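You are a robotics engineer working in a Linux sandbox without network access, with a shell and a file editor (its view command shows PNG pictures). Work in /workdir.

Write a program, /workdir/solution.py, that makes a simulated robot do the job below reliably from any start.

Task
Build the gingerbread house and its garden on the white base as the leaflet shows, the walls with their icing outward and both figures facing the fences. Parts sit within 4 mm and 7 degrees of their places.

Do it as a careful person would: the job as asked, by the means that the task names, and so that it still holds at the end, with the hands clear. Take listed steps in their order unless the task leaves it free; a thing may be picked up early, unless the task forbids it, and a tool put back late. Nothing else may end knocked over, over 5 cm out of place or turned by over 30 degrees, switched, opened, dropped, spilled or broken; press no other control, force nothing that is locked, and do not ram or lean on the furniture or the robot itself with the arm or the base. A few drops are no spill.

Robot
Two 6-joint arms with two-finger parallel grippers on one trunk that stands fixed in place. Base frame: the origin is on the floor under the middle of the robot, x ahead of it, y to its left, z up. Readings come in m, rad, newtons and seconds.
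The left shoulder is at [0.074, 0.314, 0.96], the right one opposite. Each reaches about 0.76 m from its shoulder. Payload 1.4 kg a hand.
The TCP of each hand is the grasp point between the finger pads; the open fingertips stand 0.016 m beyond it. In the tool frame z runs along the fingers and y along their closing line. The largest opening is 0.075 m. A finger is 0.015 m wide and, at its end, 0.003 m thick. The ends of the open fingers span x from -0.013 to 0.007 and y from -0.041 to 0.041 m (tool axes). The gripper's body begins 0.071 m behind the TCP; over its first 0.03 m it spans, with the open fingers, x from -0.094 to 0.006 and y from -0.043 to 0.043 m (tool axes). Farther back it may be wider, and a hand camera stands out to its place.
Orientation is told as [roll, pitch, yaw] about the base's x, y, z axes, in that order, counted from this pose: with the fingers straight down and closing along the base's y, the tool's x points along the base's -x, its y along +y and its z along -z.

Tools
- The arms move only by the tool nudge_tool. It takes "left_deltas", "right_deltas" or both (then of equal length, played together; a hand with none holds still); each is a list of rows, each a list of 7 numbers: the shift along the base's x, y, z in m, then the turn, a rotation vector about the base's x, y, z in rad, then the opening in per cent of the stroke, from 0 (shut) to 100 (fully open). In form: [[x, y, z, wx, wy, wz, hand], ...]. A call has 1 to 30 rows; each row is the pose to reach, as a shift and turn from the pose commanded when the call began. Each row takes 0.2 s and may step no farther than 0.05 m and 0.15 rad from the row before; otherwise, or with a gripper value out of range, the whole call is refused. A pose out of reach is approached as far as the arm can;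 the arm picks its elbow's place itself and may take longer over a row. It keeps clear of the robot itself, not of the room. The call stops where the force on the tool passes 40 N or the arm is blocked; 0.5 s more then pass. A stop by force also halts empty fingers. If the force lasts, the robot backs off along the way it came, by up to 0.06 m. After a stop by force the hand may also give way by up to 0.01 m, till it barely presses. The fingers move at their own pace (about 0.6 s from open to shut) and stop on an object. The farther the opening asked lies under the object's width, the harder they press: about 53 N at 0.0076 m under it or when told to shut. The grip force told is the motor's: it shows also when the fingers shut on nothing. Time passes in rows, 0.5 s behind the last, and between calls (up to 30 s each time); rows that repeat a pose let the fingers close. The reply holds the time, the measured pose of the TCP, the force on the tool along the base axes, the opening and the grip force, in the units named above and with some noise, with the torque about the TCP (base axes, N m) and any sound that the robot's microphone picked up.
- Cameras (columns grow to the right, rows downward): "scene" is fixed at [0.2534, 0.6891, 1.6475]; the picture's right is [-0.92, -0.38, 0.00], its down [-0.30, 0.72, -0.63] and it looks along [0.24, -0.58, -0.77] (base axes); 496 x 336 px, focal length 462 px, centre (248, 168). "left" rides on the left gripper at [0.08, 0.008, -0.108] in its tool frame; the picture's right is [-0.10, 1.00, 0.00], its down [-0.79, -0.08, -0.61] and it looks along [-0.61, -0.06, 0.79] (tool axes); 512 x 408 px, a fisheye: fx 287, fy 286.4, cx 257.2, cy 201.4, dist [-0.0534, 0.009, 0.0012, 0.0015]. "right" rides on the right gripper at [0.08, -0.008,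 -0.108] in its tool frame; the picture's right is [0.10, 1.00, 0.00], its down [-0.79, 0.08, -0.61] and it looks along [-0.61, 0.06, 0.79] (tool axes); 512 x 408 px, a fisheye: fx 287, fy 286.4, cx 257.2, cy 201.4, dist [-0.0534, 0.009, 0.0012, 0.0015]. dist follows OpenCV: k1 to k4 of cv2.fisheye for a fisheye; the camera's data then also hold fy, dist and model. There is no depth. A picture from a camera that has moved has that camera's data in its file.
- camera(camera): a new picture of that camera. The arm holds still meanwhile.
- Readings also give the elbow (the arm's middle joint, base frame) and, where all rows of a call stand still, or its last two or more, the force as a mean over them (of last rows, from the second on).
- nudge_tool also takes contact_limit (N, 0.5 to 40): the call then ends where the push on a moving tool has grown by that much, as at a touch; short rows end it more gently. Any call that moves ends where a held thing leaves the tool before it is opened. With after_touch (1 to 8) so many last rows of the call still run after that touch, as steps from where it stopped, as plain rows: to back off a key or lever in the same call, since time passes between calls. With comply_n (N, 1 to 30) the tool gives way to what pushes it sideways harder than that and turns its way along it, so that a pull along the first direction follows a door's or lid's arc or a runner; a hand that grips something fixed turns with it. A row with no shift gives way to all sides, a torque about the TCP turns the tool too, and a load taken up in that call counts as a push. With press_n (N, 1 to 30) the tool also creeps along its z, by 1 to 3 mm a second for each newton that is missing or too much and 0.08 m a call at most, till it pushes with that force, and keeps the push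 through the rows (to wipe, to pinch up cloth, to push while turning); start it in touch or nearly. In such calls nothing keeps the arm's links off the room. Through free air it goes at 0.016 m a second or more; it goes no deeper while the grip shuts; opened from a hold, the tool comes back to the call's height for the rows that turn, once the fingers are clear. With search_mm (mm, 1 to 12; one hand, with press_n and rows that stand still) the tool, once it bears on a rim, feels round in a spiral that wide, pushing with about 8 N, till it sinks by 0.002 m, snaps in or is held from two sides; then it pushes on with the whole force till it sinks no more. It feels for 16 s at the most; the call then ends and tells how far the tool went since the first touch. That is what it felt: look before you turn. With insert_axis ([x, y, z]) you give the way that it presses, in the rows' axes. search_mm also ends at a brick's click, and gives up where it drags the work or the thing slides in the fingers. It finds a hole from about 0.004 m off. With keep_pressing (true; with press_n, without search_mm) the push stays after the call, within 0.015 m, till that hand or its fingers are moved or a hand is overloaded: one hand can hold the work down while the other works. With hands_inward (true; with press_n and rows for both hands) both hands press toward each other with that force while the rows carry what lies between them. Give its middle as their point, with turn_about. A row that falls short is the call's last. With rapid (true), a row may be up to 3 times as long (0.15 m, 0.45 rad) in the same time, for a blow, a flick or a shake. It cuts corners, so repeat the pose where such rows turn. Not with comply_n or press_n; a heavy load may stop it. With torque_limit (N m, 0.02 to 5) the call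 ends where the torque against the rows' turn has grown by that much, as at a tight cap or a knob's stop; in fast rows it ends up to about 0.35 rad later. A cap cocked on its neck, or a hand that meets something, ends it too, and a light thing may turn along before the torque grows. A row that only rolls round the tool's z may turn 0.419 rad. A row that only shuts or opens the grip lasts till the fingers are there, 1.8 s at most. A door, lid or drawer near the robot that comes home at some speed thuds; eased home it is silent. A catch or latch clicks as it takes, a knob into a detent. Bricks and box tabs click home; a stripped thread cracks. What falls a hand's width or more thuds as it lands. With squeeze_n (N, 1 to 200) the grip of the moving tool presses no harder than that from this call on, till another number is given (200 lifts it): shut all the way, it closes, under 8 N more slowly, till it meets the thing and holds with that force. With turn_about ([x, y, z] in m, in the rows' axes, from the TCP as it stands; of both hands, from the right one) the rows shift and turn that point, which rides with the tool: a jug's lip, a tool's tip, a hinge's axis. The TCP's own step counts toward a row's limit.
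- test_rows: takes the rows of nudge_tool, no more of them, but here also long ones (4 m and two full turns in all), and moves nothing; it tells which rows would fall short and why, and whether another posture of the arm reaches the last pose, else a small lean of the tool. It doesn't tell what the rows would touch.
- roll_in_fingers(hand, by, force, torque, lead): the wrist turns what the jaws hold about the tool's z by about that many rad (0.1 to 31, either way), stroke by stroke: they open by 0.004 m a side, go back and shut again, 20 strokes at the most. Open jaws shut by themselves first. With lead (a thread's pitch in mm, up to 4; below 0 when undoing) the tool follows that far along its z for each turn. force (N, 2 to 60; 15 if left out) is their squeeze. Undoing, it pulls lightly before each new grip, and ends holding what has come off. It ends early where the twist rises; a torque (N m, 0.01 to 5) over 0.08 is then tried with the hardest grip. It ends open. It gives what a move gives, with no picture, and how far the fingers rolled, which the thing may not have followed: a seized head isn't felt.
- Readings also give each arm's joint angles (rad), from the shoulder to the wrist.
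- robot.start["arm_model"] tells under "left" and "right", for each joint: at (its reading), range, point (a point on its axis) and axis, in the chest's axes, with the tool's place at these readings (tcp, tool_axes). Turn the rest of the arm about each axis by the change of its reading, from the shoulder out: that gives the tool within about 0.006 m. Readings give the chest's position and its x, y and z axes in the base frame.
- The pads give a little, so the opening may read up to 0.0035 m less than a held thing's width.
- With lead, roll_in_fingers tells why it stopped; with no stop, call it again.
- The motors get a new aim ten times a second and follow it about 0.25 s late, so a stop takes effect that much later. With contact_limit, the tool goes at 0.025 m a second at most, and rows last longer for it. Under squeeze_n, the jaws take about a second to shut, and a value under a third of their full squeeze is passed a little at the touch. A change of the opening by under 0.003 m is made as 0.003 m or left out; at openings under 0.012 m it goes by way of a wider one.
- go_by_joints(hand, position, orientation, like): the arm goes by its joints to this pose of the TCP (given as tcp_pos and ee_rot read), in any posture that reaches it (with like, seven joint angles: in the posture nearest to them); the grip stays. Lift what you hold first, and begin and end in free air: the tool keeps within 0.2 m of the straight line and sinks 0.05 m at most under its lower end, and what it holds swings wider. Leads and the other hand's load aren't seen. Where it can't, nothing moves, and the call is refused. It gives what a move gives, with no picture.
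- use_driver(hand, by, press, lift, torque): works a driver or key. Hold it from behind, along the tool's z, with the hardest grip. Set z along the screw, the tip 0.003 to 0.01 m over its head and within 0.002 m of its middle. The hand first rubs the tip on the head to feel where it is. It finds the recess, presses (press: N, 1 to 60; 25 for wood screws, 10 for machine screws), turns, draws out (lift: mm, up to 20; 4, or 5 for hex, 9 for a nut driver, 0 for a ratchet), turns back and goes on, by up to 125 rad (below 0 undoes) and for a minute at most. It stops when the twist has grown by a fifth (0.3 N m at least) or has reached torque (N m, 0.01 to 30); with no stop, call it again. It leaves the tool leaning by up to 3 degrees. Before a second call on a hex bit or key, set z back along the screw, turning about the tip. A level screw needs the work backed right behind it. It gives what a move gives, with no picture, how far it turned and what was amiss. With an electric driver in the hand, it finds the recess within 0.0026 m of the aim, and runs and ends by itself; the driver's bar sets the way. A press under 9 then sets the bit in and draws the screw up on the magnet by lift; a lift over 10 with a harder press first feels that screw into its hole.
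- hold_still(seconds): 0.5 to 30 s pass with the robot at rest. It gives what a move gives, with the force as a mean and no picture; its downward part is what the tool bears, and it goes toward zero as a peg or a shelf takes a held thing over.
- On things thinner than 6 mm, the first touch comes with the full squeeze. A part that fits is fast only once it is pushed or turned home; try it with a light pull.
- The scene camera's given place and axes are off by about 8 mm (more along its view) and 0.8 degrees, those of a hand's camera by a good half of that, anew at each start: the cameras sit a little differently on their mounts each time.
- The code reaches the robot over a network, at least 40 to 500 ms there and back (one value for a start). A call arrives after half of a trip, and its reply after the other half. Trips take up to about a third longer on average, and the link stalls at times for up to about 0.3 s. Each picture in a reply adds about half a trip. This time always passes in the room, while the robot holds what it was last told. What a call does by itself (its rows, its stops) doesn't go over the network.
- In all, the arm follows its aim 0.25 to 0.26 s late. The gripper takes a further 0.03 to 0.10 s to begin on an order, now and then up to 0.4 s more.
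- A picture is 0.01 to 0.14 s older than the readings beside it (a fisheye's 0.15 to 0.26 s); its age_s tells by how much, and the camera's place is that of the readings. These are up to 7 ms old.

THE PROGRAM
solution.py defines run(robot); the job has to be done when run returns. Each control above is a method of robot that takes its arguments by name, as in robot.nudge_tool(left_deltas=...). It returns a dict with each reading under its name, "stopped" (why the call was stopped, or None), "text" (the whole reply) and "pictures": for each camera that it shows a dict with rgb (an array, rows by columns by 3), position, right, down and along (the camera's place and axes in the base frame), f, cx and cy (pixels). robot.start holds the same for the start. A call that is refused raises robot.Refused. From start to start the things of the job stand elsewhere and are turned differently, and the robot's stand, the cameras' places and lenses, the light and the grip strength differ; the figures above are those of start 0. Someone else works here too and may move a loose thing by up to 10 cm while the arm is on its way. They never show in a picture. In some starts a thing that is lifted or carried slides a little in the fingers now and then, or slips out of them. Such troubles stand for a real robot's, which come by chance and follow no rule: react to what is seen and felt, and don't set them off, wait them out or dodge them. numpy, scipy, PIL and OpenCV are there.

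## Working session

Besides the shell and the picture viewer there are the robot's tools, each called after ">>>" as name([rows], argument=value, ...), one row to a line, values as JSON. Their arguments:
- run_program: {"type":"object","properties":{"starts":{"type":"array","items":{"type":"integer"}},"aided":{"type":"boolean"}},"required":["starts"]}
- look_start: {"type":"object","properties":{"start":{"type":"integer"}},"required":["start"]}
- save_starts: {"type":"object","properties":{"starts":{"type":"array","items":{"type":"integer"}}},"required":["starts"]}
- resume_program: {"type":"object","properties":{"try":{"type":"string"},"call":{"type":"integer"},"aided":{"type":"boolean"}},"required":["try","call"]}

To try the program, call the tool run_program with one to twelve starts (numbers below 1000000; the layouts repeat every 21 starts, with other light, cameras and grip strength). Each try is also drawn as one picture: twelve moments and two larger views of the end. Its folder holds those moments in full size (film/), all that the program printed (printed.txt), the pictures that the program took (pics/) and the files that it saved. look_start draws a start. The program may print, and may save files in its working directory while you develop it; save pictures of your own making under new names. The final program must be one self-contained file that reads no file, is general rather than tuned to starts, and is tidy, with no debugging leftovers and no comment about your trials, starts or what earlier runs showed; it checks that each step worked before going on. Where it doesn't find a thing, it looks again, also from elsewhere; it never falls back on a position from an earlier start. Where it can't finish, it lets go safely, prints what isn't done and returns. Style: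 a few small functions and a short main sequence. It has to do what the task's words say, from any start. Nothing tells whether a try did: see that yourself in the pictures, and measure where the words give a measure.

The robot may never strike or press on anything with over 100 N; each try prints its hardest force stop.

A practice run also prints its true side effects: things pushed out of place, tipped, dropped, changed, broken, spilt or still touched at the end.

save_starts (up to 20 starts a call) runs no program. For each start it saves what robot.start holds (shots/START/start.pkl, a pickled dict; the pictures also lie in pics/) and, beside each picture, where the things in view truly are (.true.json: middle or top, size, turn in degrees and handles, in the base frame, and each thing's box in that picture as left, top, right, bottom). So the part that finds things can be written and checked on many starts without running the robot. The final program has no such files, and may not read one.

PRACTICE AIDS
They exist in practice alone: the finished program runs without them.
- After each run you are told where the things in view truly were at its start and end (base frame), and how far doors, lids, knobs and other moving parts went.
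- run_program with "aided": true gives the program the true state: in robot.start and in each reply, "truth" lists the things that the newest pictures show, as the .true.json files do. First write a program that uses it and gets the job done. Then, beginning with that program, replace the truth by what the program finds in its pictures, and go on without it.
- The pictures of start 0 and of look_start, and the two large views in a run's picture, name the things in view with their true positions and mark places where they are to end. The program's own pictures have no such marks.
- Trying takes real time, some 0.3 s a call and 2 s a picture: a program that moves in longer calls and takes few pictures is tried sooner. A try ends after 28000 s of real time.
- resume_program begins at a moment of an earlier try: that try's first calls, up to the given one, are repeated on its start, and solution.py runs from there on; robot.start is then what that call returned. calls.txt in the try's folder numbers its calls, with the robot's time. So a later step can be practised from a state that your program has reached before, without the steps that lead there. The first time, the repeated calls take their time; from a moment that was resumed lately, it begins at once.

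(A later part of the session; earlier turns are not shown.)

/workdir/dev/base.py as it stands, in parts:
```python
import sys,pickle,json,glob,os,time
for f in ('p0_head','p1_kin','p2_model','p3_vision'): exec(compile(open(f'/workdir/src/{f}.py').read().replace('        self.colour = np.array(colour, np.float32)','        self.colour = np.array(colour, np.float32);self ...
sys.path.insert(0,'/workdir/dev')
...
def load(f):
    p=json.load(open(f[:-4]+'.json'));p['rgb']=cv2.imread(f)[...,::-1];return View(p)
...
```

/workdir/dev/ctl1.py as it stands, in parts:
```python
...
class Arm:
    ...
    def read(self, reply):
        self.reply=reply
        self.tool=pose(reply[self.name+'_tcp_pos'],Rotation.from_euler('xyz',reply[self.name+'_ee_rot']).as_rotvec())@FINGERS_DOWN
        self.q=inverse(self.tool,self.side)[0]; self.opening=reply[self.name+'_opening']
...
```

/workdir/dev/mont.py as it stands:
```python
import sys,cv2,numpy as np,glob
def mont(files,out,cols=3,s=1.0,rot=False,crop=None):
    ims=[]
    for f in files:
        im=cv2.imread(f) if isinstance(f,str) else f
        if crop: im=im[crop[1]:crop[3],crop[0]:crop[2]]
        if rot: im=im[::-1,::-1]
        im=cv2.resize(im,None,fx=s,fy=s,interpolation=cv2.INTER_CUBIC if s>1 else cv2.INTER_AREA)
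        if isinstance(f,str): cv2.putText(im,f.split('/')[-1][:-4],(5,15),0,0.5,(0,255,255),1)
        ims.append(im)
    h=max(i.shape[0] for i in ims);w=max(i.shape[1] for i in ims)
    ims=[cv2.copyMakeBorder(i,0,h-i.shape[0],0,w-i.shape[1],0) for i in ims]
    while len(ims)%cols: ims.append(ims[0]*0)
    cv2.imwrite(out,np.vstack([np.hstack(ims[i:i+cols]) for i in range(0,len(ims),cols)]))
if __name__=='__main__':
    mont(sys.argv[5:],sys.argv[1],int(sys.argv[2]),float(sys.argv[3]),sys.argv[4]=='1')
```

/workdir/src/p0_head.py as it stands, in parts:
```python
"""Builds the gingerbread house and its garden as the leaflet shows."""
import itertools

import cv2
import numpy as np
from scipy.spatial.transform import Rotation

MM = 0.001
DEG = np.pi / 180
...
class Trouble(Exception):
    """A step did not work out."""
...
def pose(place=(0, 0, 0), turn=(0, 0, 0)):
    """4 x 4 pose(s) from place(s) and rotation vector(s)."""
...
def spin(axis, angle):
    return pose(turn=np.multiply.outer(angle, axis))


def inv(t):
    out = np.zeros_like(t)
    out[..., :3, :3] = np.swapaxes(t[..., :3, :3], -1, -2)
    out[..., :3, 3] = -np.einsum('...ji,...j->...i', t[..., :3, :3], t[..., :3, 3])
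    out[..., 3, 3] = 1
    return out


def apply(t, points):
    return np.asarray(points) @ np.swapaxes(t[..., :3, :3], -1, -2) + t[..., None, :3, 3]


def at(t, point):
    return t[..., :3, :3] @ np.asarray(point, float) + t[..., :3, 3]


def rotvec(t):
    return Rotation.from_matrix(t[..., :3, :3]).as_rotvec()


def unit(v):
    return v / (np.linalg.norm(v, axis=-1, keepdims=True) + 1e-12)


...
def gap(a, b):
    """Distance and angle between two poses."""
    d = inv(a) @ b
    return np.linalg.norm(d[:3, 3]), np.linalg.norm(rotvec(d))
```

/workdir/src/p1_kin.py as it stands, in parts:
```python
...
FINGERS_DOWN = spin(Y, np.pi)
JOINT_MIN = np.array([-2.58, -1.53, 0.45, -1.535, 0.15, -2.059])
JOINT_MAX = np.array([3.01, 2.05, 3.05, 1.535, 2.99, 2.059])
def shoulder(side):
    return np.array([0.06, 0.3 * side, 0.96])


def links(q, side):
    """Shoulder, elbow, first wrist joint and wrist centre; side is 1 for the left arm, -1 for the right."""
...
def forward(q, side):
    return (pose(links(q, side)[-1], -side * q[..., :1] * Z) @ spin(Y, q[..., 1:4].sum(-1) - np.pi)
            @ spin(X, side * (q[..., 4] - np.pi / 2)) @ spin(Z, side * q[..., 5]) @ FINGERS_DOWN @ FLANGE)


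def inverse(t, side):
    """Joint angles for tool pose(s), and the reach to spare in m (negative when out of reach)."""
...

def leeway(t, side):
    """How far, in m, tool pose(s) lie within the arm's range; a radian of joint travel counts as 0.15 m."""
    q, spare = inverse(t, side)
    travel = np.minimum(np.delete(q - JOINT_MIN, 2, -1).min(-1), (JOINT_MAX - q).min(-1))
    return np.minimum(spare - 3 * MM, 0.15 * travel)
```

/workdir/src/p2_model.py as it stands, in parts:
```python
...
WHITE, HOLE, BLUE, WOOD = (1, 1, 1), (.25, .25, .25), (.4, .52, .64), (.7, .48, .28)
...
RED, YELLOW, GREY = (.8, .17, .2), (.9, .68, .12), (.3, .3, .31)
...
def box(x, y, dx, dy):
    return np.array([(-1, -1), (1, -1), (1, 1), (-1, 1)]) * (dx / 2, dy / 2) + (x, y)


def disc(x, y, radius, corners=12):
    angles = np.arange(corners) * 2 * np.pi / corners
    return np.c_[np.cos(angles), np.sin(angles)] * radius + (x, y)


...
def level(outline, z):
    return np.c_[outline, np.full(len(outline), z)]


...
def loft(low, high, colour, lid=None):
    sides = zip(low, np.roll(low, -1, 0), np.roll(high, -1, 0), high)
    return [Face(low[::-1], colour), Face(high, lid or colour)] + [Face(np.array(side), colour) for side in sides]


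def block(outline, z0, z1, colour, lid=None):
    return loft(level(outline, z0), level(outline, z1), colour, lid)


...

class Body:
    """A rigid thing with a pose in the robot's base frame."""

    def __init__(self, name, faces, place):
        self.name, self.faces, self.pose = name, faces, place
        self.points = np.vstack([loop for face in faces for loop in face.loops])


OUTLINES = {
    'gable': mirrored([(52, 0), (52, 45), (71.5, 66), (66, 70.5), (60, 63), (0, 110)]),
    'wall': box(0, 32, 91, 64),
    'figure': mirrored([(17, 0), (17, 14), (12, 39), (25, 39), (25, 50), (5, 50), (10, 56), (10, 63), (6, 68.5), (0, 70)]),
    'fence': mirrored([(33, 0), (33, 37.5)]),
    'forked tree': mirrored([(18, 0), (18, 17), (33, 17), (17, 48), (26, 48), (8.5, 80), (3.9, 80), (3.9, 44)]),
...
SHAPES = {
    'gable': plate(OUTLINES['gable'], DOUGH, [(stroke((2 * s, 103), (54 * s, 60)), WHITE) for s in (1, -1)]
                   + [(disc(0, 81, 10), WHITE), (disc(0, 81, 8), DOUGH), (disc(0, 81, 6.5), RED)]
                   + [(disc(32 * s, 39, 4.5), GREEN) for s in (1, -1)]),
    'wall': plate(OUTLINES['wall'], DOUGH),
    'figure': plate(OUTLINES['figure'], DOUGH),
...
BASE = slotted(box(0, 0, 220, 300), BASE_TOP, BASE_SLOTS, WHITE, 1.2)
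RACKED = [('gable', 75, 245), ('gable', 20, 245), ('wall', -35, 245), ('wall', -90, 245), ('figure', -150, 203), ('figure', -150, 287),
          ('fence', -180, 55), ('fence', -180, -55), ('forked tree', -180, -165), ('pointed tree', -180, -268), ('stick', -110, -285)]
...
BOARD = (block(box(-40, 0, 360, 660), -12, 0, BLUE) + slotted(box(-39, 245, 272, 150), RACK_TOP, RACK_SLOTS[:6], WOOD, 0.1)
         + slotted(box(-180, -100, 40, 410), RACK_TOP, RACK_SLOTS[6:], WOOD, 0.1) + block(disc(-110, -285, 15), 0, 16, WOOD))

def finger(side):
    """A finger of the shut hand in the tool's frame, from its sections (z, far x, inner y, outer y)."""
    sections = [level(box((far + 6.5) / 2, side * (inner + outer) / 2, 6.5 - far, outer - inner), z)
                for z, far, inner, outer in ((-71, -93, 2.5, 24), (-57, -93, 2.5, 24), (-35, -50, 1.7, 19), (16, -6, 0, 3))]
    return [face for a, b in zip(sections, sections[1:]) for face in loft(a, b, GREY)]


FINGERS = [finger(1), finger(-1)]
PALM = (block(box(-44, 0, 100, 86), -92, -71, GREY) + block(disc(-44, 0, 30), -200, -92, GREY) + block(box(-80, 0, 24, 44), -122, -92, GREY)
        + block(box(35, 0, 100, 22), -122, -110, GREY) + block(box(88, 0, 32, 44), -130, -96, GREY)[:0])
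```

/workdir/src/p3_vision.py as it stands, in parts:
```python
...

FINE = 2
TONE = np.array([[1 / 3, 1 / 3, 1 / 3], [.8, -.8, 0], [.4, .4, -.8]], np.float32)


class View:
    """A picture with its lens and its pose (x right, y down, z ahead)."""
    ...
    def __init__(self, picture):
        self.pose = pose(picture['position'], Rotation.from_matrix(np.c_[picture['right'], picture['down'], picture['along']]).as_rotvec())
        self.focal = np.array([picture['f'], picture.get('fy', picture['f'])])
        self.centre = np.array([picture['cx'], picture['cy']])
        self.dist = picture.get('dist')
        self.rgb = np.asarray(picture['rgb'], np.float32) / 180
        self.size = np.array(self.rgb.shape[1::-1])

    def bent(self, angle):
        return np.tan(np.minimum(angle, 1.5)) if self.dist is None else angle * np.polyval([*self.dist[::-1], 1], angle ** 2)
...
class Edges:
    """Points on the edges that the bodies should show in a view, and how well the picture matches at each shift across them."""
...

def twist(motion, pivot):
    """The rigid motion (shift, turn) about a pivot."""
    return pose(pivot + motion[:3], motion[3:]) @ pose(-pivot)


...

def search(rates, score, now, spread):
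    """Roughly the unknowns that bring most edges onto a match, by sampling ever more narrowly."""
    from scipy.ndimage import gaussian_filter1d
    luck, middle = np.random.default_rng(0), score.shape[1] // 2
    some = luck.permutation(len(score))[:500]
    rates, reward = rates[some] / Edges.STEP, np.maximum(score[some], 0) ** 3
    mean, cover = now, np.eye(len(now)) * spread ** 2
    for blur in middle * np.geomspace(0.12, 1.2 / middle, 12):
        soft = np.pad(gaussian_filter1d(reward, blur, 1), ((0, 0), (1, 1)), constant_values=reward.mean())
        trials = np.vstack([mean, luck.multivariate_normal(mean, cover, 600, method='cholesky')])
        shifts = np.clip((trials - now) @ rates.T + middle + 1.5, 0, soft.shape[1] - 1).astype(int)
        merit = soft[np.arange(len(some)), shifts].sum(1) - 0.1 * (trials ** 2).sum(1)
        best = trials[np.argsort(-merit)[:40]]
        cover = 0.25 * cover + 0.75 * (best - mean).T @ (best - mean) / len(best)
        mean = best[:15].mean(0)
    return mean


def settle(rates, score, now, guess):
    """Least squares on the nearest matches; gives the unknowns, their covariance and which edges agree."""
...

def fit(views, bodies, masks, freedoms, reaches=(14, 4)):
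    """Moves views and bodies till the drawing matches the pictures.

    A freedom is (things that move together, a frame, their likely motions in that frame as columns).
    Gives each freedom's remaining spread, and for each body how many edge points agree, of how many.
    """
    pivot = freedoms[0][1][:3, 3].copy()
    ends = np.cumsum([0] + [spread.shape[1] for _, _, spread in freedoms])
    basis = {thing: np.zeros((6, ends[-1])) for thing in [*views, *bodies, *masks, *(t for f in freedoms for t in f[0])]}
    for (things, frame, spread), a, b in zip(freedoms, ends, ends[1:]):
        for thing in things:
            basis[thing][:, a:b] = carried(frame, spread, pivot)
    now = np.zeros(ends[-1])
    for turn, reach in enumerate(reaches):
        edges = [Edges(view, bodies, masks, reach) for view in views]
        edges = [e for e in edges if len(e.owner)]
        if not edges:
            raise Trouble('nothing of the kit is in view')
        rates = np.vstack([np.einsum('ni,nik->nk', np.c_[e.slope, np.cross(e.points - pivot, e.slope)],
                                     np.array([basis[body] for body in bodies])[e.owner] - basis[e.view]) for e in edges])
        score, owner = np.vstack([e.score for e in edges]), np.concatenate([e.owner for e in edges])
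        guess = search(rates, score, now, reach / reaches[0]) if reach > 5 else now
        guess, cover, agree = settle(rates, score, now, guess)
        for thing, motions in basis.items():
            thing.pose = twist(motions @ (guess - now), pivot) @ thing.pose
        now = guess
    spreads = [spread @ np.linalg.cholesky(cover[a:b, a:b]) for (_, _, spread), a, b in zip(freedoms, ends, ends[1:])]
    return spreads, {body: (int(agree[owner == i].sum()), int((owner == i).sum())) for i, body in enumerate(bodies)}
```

View /workdir/tmp/m.png

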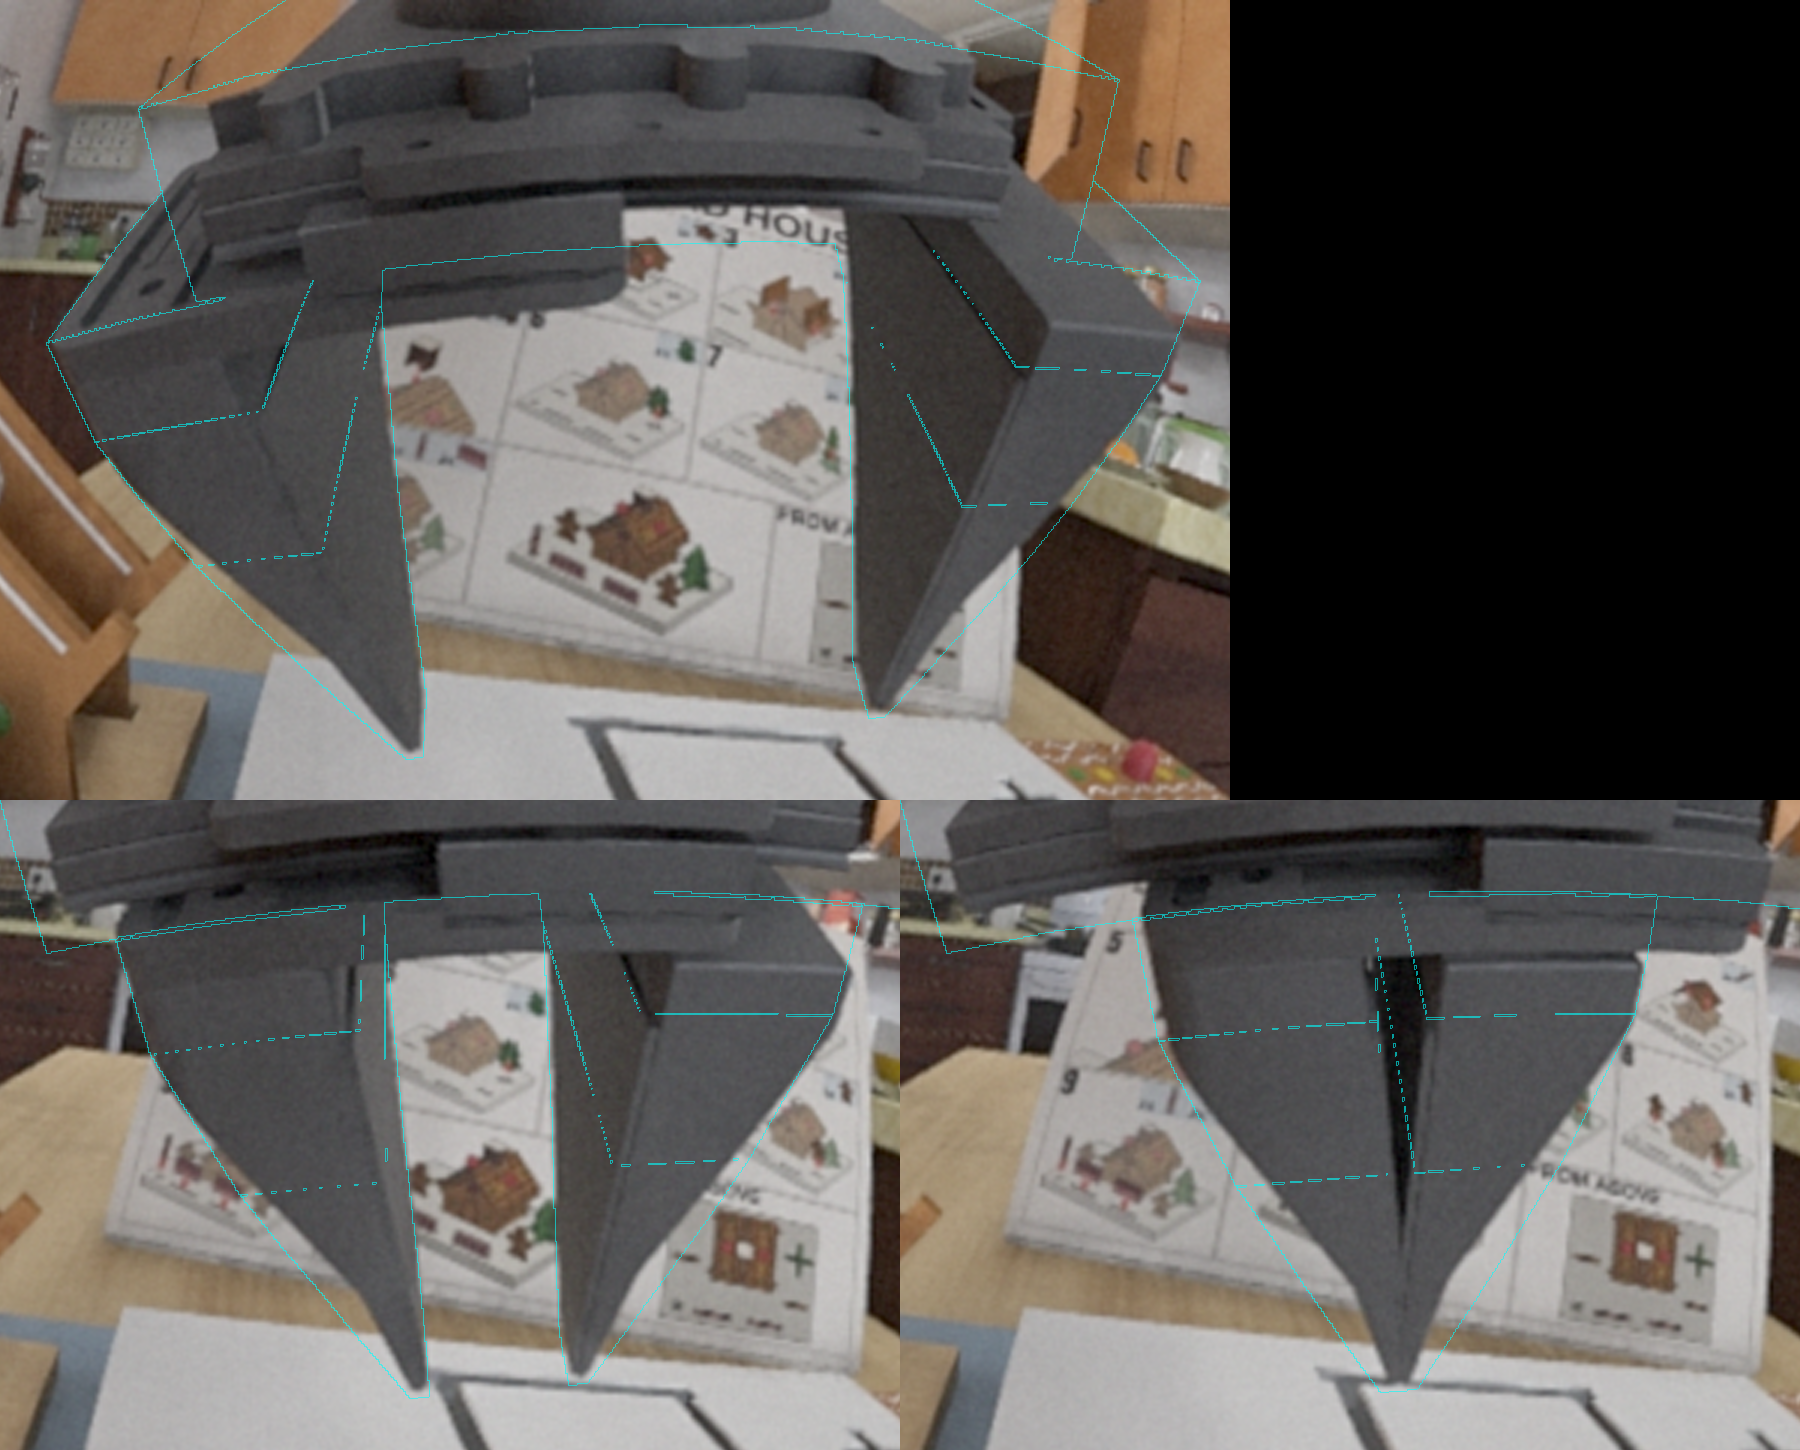

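```bash
cd /workdir && python3 - <<'EOF'
s=open('src/p2_model.py').read()
s=s[:s.index("\n\ndef finger(side)")]
s+='''

def finger(side):
    """A finger of the shut hand in the tool's frame, from its sections (z, far x, inner y, outer y)."""
    sections = [level(box((far + 6.5) / 2, side * (inner + outer) / 2, 6.5 - far, outer - inner), z)
                for z, far, inner, outer in ((-71, -93, 2.5, 24), (-57, -93, 2.5, 24), (-35, -50, 1.7, 17.5), (-10, -28, 0.8, 7), (15, -6, 0, 2))]
    return [face for a, b in zip(sections, sections[1:]) for face in loft(a, b, GREY)]


FINGERS = [finger(1), finger(-1)]
PALM = block(box(-44, 0, 100, 86), -90, -63, GREY) + block(disc(-44, 0, 30), -200, -90, GREY) + block(box(-80, 0, 24, 44), -122, -90, GREY)
CAMERA = block(box(35, 0, 100, 22), -122, -110, GREY) + block(box(88, 0, 32, 44), -130, -96, GREY)
'''
s=s.replace('''class Body:
    """A rigid thing with a pose in the robot's base frame."""

    def __init__(self, name, faces, place):
        self.name, self.faces, self.pose = name, faces, place
        self.points = np.vstack([loop for face in faces for loop in face.loops])
''','''def outline_points(faces):
    return np.vstack([loop for face in faces for loop in face.loops])


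def skin(faces, spacing=7 * MM):
    """Points spread over the faces of a thing."""
    points = [outline_points(faces)]
    for loop in (face.loops[0] for face in faces):
        points += [loop + (loop.mean(0) - loop) * share for share in (0.25, 0.5, 0.75)]
    points = np.vstack(points)
    return points[np.unique(np.round(points / spacing), axis=0, return_index=True)[1]]


class Body:
    """A rigid thing with a pose in the robot's base frame."""

    def __init__(self, name, faces, place):
        self.name, self.faces, self.pose, self.points = name, faces, place, outline_points(faces)
''')
open('src/p2_model.py','w').write(s)

s=open('src/p3_vision.py').read()
a=s.index("def twist(motion, pivot)");b=s.index("def search(")
s=s[:a]+'''def twist(motion):
    """The rigid motion (shift, turn) about the pivot."""
    return pose(PIVOT + motion[..., :3], motion[..., 3:]) @ pose(-PIVOT)


def motion_of(t):
    return np.concatenate([at(t, PIVOT) - PIVOT, rotvec(t)], -1)


def loose(things, frame, shifts, turns):
    """A freedom: the things may move together by about so many mm along and degrees about the frame's axes."""
    sizes = np.r_[np.broadcast_to(shifts, 3) * MM, np.broadcast_to(turns, 3) * DEG]
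    steps = np.diag(sizes)[sizes > 0] * 1e-3
    return dict.fromkeys(things, motion_of(frame @ pose(steps[:, :3], steps[:, 3:]) @ inv(frame)).T * 1e3)


'''+s[b:]
s=s.replace("FINE = 2\n","FINE = 2\nPIVOT = np.array([0.5, 0, 0.85])\n").replace("    from scipy.ndimage import gaussian_filter1d\n","")
s=s[:s.index("def fit(")]+'''def fit(views, bodies, masks, freedoms, reaches=(14, 4)):
    """Moves views and bodies till the drawing matches the pictures; masks only hide things.

    A freedom maps things to their motions, one column for each unknown of unit spread.
    Gives each freedom's unknowns with their covariance, and for each body how many edge points agree, of how many.
    """
    ends = np.cumsum([0] + [next(iter(freedom.values())).shape[1] for freedom in freedoms])
    basis = collections.defaultdict(lambda: np.zeros((6, ends[-1])))
    for freedom, a, b in zip(freedoms, ends, ends[1:]):
        for thing, motions in freedom.items():
            basis[thing][:, a:b] = motions
    now = np.zeros(ends[-1])
    for reach in reaches:
        edges = [e for e in (Edges(view, bodies, masks + view.masks, reach) for view in views) if len(e.owner)]
        if not edges:
            raise Trouble('nothing of the kit is in view')
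        rates = np.vstack([np.einsum('ni,nik->nk', np.c_[e.slope, np.cross(e.points - PIVOT, e.slope)],
                                     np.array([basis[body] for body in bodies])[e.owner] - basis[e.view]) for e in edges])
        score, owner = np.vstack([e.score for e in edges]), np.concatenate([e.owner for e in edges])
        guess = search(rates, score, now, reach / reaches[0]) if reach > 5 else now
        guess, cover, agree = settle(rates, score, now, guess)
        for thing, motions in basis.items():
            thing.pose = twist(motions @ (guess - now)) @ thing.pose
        now = guess
    return ([(now[a:b], cover[a:b, a:b]) for a, b in zip(ends, ends[1:])],
            {body: np.array([agree[owner == i].sum(), (owner == i).sum()]) for i, body in enumerate(bodies)})
'''
s=s.replace("        self.size = np.array(self.rgb.shape[1::-1])\n","        self.size = np.array(self.rgb.shape[1::-1])\n        self.masks = []\n")
open('src/p3_vision.py','w').write(s)
s=open('src/p0_head.py').read()
s=s.replace("import itertools\n","import collections\nimport itertools\n").replace("from scipy.spatial","from scipy.ndimage import gaussian_filter1d\nfrom scipy.spatial")
open('src/p0_head.py','w').write(s)
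s=open('src/p1_kin.py').read()
s=s[:s.index("def leeway(")].rstrip()+"\n"
open('src/p1_kin.py','w').write(s)
EOF
cat > src/p4_arm.py <<'EOF'


# ---------------------------------------------------------------- an arm: its calibration, its hand and its motion

STROKE = 75 * MM
FINGER_SKINS, HAND_SKIN = [skin(faces) for faces in FINGERS], skin(PALM + CAMERA, 11 * MM)


class Arm:
    """Poses are true ones in the base frame; joint angles are as the motors read them."""
    FRICTION = np.array([4, 18, 13, 5, 6, 5]) * 1e-3
    DOUBT = np.array([12, 12, 8, 15, 15, 10] + [10, 15, 20, 40, 20, 20] + [5, 5] + [4, 4, 5, 7, 7, 7]) * 1e-3

    def __init__(self, robot, name):
        self.robot, self.name, self.side = robot, name, 1 if name == 'left' else -1
        self.errors, self.doubt = np.zeros(len(self.DOUBT)), np.diag(self.DOUBT)
        self.note(robot.start)
        self.sent, self.aim, self.grip = forward(self.q, self.side), self.q, self.opening
        self.mount = inv(self.sent) @ View(robot.start['pictures'][name]).pose
        self.part, self.hold = None, None

    def note(self, reply):
        turn = Rotation.from_euler('xyz', reply[self.name + '_ee_rot']).as_rotvec()
        self.q = inverse(pose(reply[self.name + '_tcp_pos'], turn) @ FINGERS_DOWN, self.side)[0]
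        self.opening, self.reply = reply[self.name + '_opening'], reply

    # The errors are: the arm's footing (6), joint offsets (6), sag of shoulder and wrist (2), the camera's seat (6).

    @staticmethod
    def offsets(q, errors):
        sag = errors[..., 12:14] * np.sin(np.stack([q[..., 1], q[..., 1:4].sum(-1)], -1))
        return errors[..., 6:12] + sag @ np.eye(6)[[1, 3]]

    def tool_at(self, q, errors=None):
        errors = self.errors if errors is None else errors
        return twist(errors[..., :6]) @ forward(q + self.offsets(q, errors), self.side)

    def camera_at(self, q, errors=None):
        errors = self.errors if errors is None else errors
        return self.tool_at(q, errors) @ self.mount @ pose(errors[..., 14:17], errors[..., 17:])

    @property
    def tool(self):
        return self.tool_at(self.q)

    def joints(self, tools):
        """Joint angles for tool pose(s), and the leeway in m (a radian of joint travel counts as 0.15 m)."""
        q, spare = inverse(inv(twist(self.errors[:6])) @ tools, self.side)
        q = q - self.offsets(q, self.errors)
        travel = np.minimum(np.delete(q - JOINT_MIN, 2, -1).min(-1), (JOINT_MAX - q).min(-1))
        return q, np.minimum(spare - 4 * MM, 0.15 * (travel - 0.03))

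    def hand(self):
        return [Body('hand', PALM, self.tool)] + [Body('hand', faces, self.tool @ pose(Y * side * self.opening / 2))
                                                  for faces, side in zip(FINGERS, (1, -1))]

    def view(self):
        view = View(self.robot.camera(camera=self.name)['pictures'][self.name])
        self.q = inverse(view.pose @ inv(self.mount), self.side)[0]
        view.pose = self.camera_at(self.q)
        return view

    def freedom(self, view, riders):
        """How the doubt about the errors would move the view and what rides with the hand."""
        tried = self.errors + self.doubt.T * 1e-3
        moves = [motion_of(place(self.q, tried) @ inv(place(self.q))).T * 1e3 for place in (self.camera_at, self.tool_at)]
        return {view: moves[0], **dict.fromkeys(riders, moves[1])}

    def learn(self, unknowns, cover):
        self.errors = self.errors + self.doubt @ unknowns
        self.doubt = np.linalg.cholesky(self.doubt @ cover @ self.doubt.T + np.diag(self.DOUBT * 0.004) ** 2)

    def spheres(self, q):
        """Centres of 4 cm spheres that cover the forearm and the wrist."""
        _, elbow, first, wrist = links(q + self.offsets(q, self.errors), self.side)
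        motor = unit(np.cross(np.cross(Z, wrist - shoulder(self.side)), first - wrist))
        centres = [elbow + (first - elbow) * share for share in (0.2, 0.4, 0.6, 0.8, 1)] + [(first + wrist) / 2, wrist, wrist + 0.06 * motor]
        return apply(twist(self.errors[:6]), np.stack(centres, -2))

    def between(self, a, b, pace):
        distance, angle = gap(forward(a, self.side), forward(b, self.side))
        count = int(max(distance / 0.04, angle / 0.13, abs(b - a).max() / 0.15) / pace) + 1
        return list(np.linspace(a, b, count + 1)[1:])

    def send(self, aims, opening=None, **options):
        """Gives the motors these aims in turn."""
        aims = np.clip(aims, JOINT_MIN - [0, 0, 0.15, 0, 0, 0], JOINT_MAX)
        aims = np.array([step for a, b in zip([self.aim, *aims], aims) for step in self.between(a, b, 1)])
        self.grip = self.grip if opening is None else np.clip(opening, 0, STROKE)
        for some in np.split(aims, range(30, len(aims), 30)):
            tools = forward(some, self.side)
            rows = np.c_[tools[:, :3, 3] - self.sent[:3, 3], rotvec(tools @ inv(self.sent)), np.full(len(some), min(100, 100 * self.grip / STROKE))]
            reply = self.robot.nudge_tool(**{self.name + '_deltas': rows.tolist()}, **options)
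            self.note(reply)
            self.sent, self.aim = tools[-1], some[-1]
            if reply['stopped'] or 'out of reach' in reply['text']:
                self.sent, self.aim = forward(self.q, self.side), self.q
                raise Trouble(f'the {self.name} arm was stopped: {reply["stopped"] or "out of reach"}')

    def follow(self, path, pace=0.7, rest=True, **options):
        """Goes through joint angles, aiming ahead of each joint by its friction; at rest the aim is taken back."""
        lead, aims = np.clip(self.aim - self.q, -self.FRICTION, self.FRICTION), []
        for a, b, speed in zip([self.q, *path], path, np.broadcast_to(pace, len(path))):
            lead = np.where(abs(b - a) > 0.002, np.sign(b - a) * self.FRICTION, lead)
            aims += [step + lead for step in self.between(a, b, speed)]
        self.send(aims + [aims[-1], aims[-1], path[-1]] * rest, **options)

    def jaws(self, opening, **options):
        self.send([self.aim], opening, **options)
EOF
cat > src/p5_room.py <<'EOF'


# ---------------------------------------------------------------- free room

SHELF = block(box(0, 0, 350, 900), 600, 885, GREY) + block(box(-50, 0, 300, 160), 885, 1500, GREY)
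SURROUNDS = block(box(200, 0, 900, 900), -40, -12, WOOD) + block(np.array([(195, 270), (255, -200), (500, -200), (500, 270)]), -12, 400, WHITE)
LOWER_HALF = unit(np.array([p for p in itertools.product((-1, 0, 1), (-1, 0, 1), (-1, 0)) if any(p)], float)) * 0.042


class Room:
    """How high the things stand, over a grid of the base frame; also spread sideways by some margins."""
    CELL, CORNER, SIZE = 2 * MM, np.array([-0.2, -0.8]), (650, 800)
    MARGINS = np.array([0, 2, 4, 6, 10, 16, 24]) * MM

    def __init__(self, bodies):
        heights = np.zeros(self.SIZE, np.float32)
        for body, face in ((body, face) for body in bodies for face in body.faces):
            normal = body.pose[:3, :3] @ face.normal
            if normal[2] > 0.05:
                loop = apply(body.pose, face.loops[0])
                mask = np.zeros(self.SIZE, np.uint8)
                cv2.fillPoly(mask, [np.round((loop[:, 1::-1] - self.CORNER[::-1]) / self.CELL * 16).astype(np.int32)], 1, shift=4)
                i, j = np.nonzero(mask)
                z = (normal @ loop[0] - (np.c_[i, j] * self.CELL + self.CORNER) @ normal[:2]) / normal[2]
                heights[i, j] = np.maximum(heights[i, j], np.minimum(z, loop[:, 2].max()))
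        self.layers = np.stack([cv2.dilate(heights, cv2.getStructuringElement(cv2.MORPH_ELLIPSE, (2 * round(margin / self.CELL) + 1,) * 2))
                                for margin in self.MARGINS], -1)

    def clearance(self, points):
        """The least distance from each set of points to the things, up to the largest margin; negative inside them."""
        i, j = np.moveaxis(np.clip((points[..., :2] - self.CORNER) / self.CELL + 0.5, 0, np.subtract(self.SIZE, 1)).astype(np.int32), -1, 0)
        above = (points[..., 2:].astype(np.float32) - self.layers[i, j]).min(-2)
        return np.where(above[..., 0] < 0, above[..., 0], np.minimum(above, self.MARGINS).max(-1))


def arm_points(arm, q, opening, load=()):
    """Points on the hand, the wrist and the load (given in the tool's frame) at joint angles q."""
    hand = [HAND_SKIN, FINGER_SKINS[0] + Y * opening / 2, FINGER_SKINS[1] - Y * opening / 2, np.reshape(load, (-1, 3))]
    wrist = arm.spheres(q)[..., None, :] + LOWER_HALF
    return np.concatenate([apply(arm.tool_at(q), np.vstack(hand)), wrist.reshape(*q.shape[:-1], -1, 3)], -2)
EOF
cat > tmp/e.py <<'EOF'
exec(open('/workdir/dev/base.py').read())
class Rb: start=pickle.load(open('shots/0/start.pkl','rb'))
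arms=[Arm(Rb,n) for n in('left','right')]
print(len(HAND_SKIN),len(FINGER_SKINS[0]))
def grips(kind):
    o=OUTLINES[kind];top=o[:,1].max();G=[];I=[]
    for y,z in {'gable':[(0,85),(0,70),(20,70),(-20,70)],'wall':[(0,52),(15,52),(-15,52)],'figure':[(0,50)],'fence':[(0,35)],'forked tree':[(0,45)],'pointed tree':[(0,72)]}[kind]:
        for b in range(-75,76,5):
            for s in (1,-1):
                g=pose((0,y*MM,z*MM))@spin(X,b*DEG)@FINGERS_DOWN@spin(Z,s*np.pi/2)
                p=apply(inv(g),outline_points(SHAPES[kind]))
                if ((p[:,2]>-0.055)|((p[:,0]>0.015)&(p[:,2]>-0.085))).all(): G.append(g);I.append((y,z,b,s))
    return np.array(G),I
LE=np.array([0,4,8,12,16,20,24,28])
def need(arm,room,P,G,lift=0.025):
    best=np.full(len(G),99.)
    for a in sorted(set([*LE,*-LE]),key=abs):
        k=np.nonzero(best==99)[0];T=P@pose((0,0,.008))@spin(Y,a*DEG)@pose((0,0,-.008))@G[k]
        q,l=arm.joints(T);l=np.minimum(l,arm.joints(pose((0,0,lift))@T)[1]);ok=l>0.002
        if ok.any():
            c=room.clearance(arm_points(arm,q[ok],0.027));best[k[ok][c>=0.004]]=abs(a)
    return best
H=pose((0,0,0.010));F=spin(Z,np.pi);Q=spin(Z,np.pi/2)
for o in [(0.46,-.1),(0.46,0),(.51,-.1),(.51,.1),(.56,-.05),(.56,0),(.61,-.1),(.61,0),(.61,.05)]:
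    K=pose((*o,0.752));B=[Body('board',BOARD,K),Body('base',BASE,K),Body('s',SURROUNDS,K),Body('s',SHELF,np.eye(4))]
    P=[Body(k,SHAPES[k],K@pose((x*MM,y*MM,0))) for k,x,y in RACKED]
    def S(x,y,r=np.eye(4)): return K@pose((x*MM,y*MM,.01))@r
    print('origin',o)
    for name,i,t in [('g front->back',1,S(84.5,0,F)),('g rear->front',0,S(-14.5,0)),('wall L',2,S(35,44.5,inv(Q))),('wall R',3,S(35,-44.5,Q)),('fork',8,S(40,-114)),('point',9,S(40,-114,Q)),('figL',5,S(0,112)),('figR',4,S(-45,-114)),('fenceL',6,S(-90,52)),('fenceR',7,S(-90,-52))]:
        if name=='fork':
            for s in(1,-1): B.append(Body('r',SHAPES['roof'],S(35,0)@pose((0,0,.11))@spin(X,-s*38*DEG)@pose((0,s*.038,0))@Q))
            B.append(Body('c',SHAPES['chimney'],S(35,0)@pose((0,0,.108))))
        p=P[i];room=Room(B+[x for x in P if x is not p]);G,I=grips(p.name);txt=''
        for arm in arms:
            a=need(arm,room,p.pose,G);b=need(arm,room,t,G,0.09 if name in('wall L','wall R','point') else 0.025)
            c=a**2+b**2;k=c.argmin()
            txt+='| %s pick %2d put %2d both %2d/%2d %-18s'%(arm.name[0],a.min(),b.min(),a[k],b[k],str(I[k]) if c[k]<9000 else '')
        if ' 0/ 0' not in txt: print('  %-14s'%name,txt)
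        p.pose=t
EOF
sed -i "s/'p2_model','p3_vision')/'p2_model','p3_vision','p4_arm','p5_room')/" dev/base.py; time python3 tmp/e.py
```

```text
567 301
origin (0.46, -0.1)
  g front->back  | l pick  0 put  0 both  4/20 (-20, 70, 20, -1) | r pick  0 put  0 both 24/ 8 (0, 85, 15, -1)   
  wall R         | l pick  0 put 20 both  0/20 (-15, 52, -35, 1) | r pick  0 put  0 both 99/ 0                   
  point          | l pick  0 put 99 both  0/99                   | r pick  0 put 99 both  0/99                   
origin (0.46, 0)
  point          | l pick  0 put 99 both  0/99                   | r pick  0 put 99 both  0/99                   
origin (0.51, -0.1)
  g front->back  | l pick  0 put  4 both  4/28 (0, 85, 25, -1)   | r pick  0 put  0 both 99/ 0                   
  wall L         | l pick  0 put  4 both  0/20 (-15, 52, 20, -1) | r pick  0 put  0 both  4/ 4 (15, 52, 40, -1)  
  wall R         | l pick  0 put 99 both  0/99                   | r pick  0 put  0 both 99/ 0                   
  point          | l pick  4 put 99 both  4/99                   | r pick  0 put 99 both  0/99                   
origin (0.51, 0.1)
  g rear->front  | l pick  4 put  0 both  4/ 0 (0, 85, -15, 1)   | r pick 99 put  0 both 99/ 0                   
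  fork           | l pick  0 put 24 both  0/24 (0, 45, 0, 1)     | r pick  0 put  0 both  0/ 4 (0, 45, 30, -1)   
  point          | l pick  0 put 99 both  0/99                   | r pick  0 put 99 both  0/99                   
origin (0.56, -0.05)
  g front->back  | l pick  0 put 16 both 12/24 (0, 85, 20, 1)    | r pick 20 put 12 both 99/12                   
  g rear->front  | l pick 12 put  0 both 12/ 0 (0, 85, -55, 1)   | r pick 99 put  0 both 99/ 0                   
  wall L         | l pick  0 put  8 both  4/12 (0, 52, 35, -1)   | r pick 99 put 16 both 99/16                   
  wall R         | l pick  0 put 99 both  0/99                   | r pick  0 put  0 both 99/ 0                   
  fork           | l pick  0 put 99 both  0/99                   | r pick  0 put  4 both  0/ 8 (0, 45, 5, 1)     
  point          | l pick  0 put 99 both  0/99                   | r pick  0 put 99 both  0/99                   
origin (0.56, 0)
  g front->back  | l pick  4 put 12 both  8/20 (0, 85, 20, 1)    | r pick 99 put 12 both 99/12                   
  g rear->front  | l pick 12 put  0 both 12/ 0 (0, 85, -40, 1)   | r pick 99 put  0 both 99/ 0                   
  wall L         | l pick  0 put  4 both  0/ 4 (15, 52, 40, -1)  | r pick 99 put 99 both 99/99                   
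  wall R         | l pick  0 put 99 both  0/99                   | r pick  8 put  4 both 99/ 4                   
  fork           | l pick  0 put 99 both  0/99                   | r pick  0 put  4 both  0/ 8 (0, 45, 5, 1)     
  point          | l pick  0 put 99 both  0/99                   | r pick  0 put 99 both  0/99                   
origin (0.61, -0.1)
  g front->back  | l pick  8 put 99 both  8/99                   | r pick 24 put 24 both 99/24                   
  g rear->front  | l pick 20 put  4 both 24/ 4 (0, 85, -70, 1)   | r pick 99 put  0 both 99/ 0                   
  wall L         | l pick  0 put 20 both  0/99                   | r pick 99 put 99 both 99/99                   
  wall R         | l pick  0 put 99 both  0/99                   | r pick  0 put  4 both  0/99                   
  fork           | l pick 24 put 99 both 24/99                   | r pick  0 put 16 both  0/16 (0, 45, 5, 1)     
  point          | l pick 99 put 99 both 99/99                   | r pick  0 put 99 both  0/99                   
  figL           | l pick  0 put  8 both  0/ 8 (0, 50, -60, 1)   | r pick  0 put 28 both  0/99                   
origin (0.61, 0)
  g front->back  | l pick 12 put 28 both 20/28 (0, 85, 45, -1)   | r pick 99 put 28 both 99/28                   
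  g rear->front  | l pick 24 put  0 both 24/ 8 (0, 85, -50, 1)   | r pick 99 put  0 both 99/ 0                   
  wall L         | l pick  0 put 12 both  8/12 (0, 52, 40, -1)   | r pick 99 put 99 both 99/99                   
  wall R         | l pick  0 put 99 both  0/99                   | r pick 99 put 12 both 99/12                   
  fork           | l pick  0 put 99 both  0/99                   | r pick  0 put 16 both  0/20 (0, 45, 5, 1)     
  point          | l pick  0 put 99 both  0/99                   | r pick  0 put 99 both  0/99                   
  figL           | l pick  0 put  4 both  0/ 4 (0, 50, -55, 1)   | r pick 20 put 99 both 20/99                   
  figR           | l pick  0 put 16 both  0/16 (0, 50, -40, 1)   | r pick  4 put  0 both  4/ 0 (0, 50, 45, -1)   
origin (0.61, 0.05)
  g front->back  | l pick 12 put 24 both 16/24 (0, 85, 50, -1)   | r pick 99 put 28 both 99/28                   
  g rear->front  | l pick 24 put  0 both 24/ 8 (0, 85, -45, 1)   | r pick 99 put  0 both 99/ 0                   
  wall L         | l pick  0 put  8 both  4/ 8 (15, 52, 45, -1)  | r pick 99 put 99 both 99/99                   
  wall R         | l pick  0 put 99 both  0/99                   | r pick 99 put 12 both 99/12                   
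  fork           | l pick  0 put 99 both  0/99                   | r pick  0 put 16 both  0/20 (0, 45, 30, -1)   
  point          | l pick  0 put 99 both  0/99                   | r pick  0 put 99 both  0/99                   
  figL           | l pick  0 put  8 both  0/ 8 (0, 50, -50, -1)  | r pick 99 put 99 both 99/99                   
  figR           | l pick  0 put 12 both  0/12 (0, 50, -35, 1)   | r pick 24 put  0 both 24/ 0 (0, 50, 40, -1)   
real	0m22.413s
user	0m22.289s
sys	0m0.196s
```

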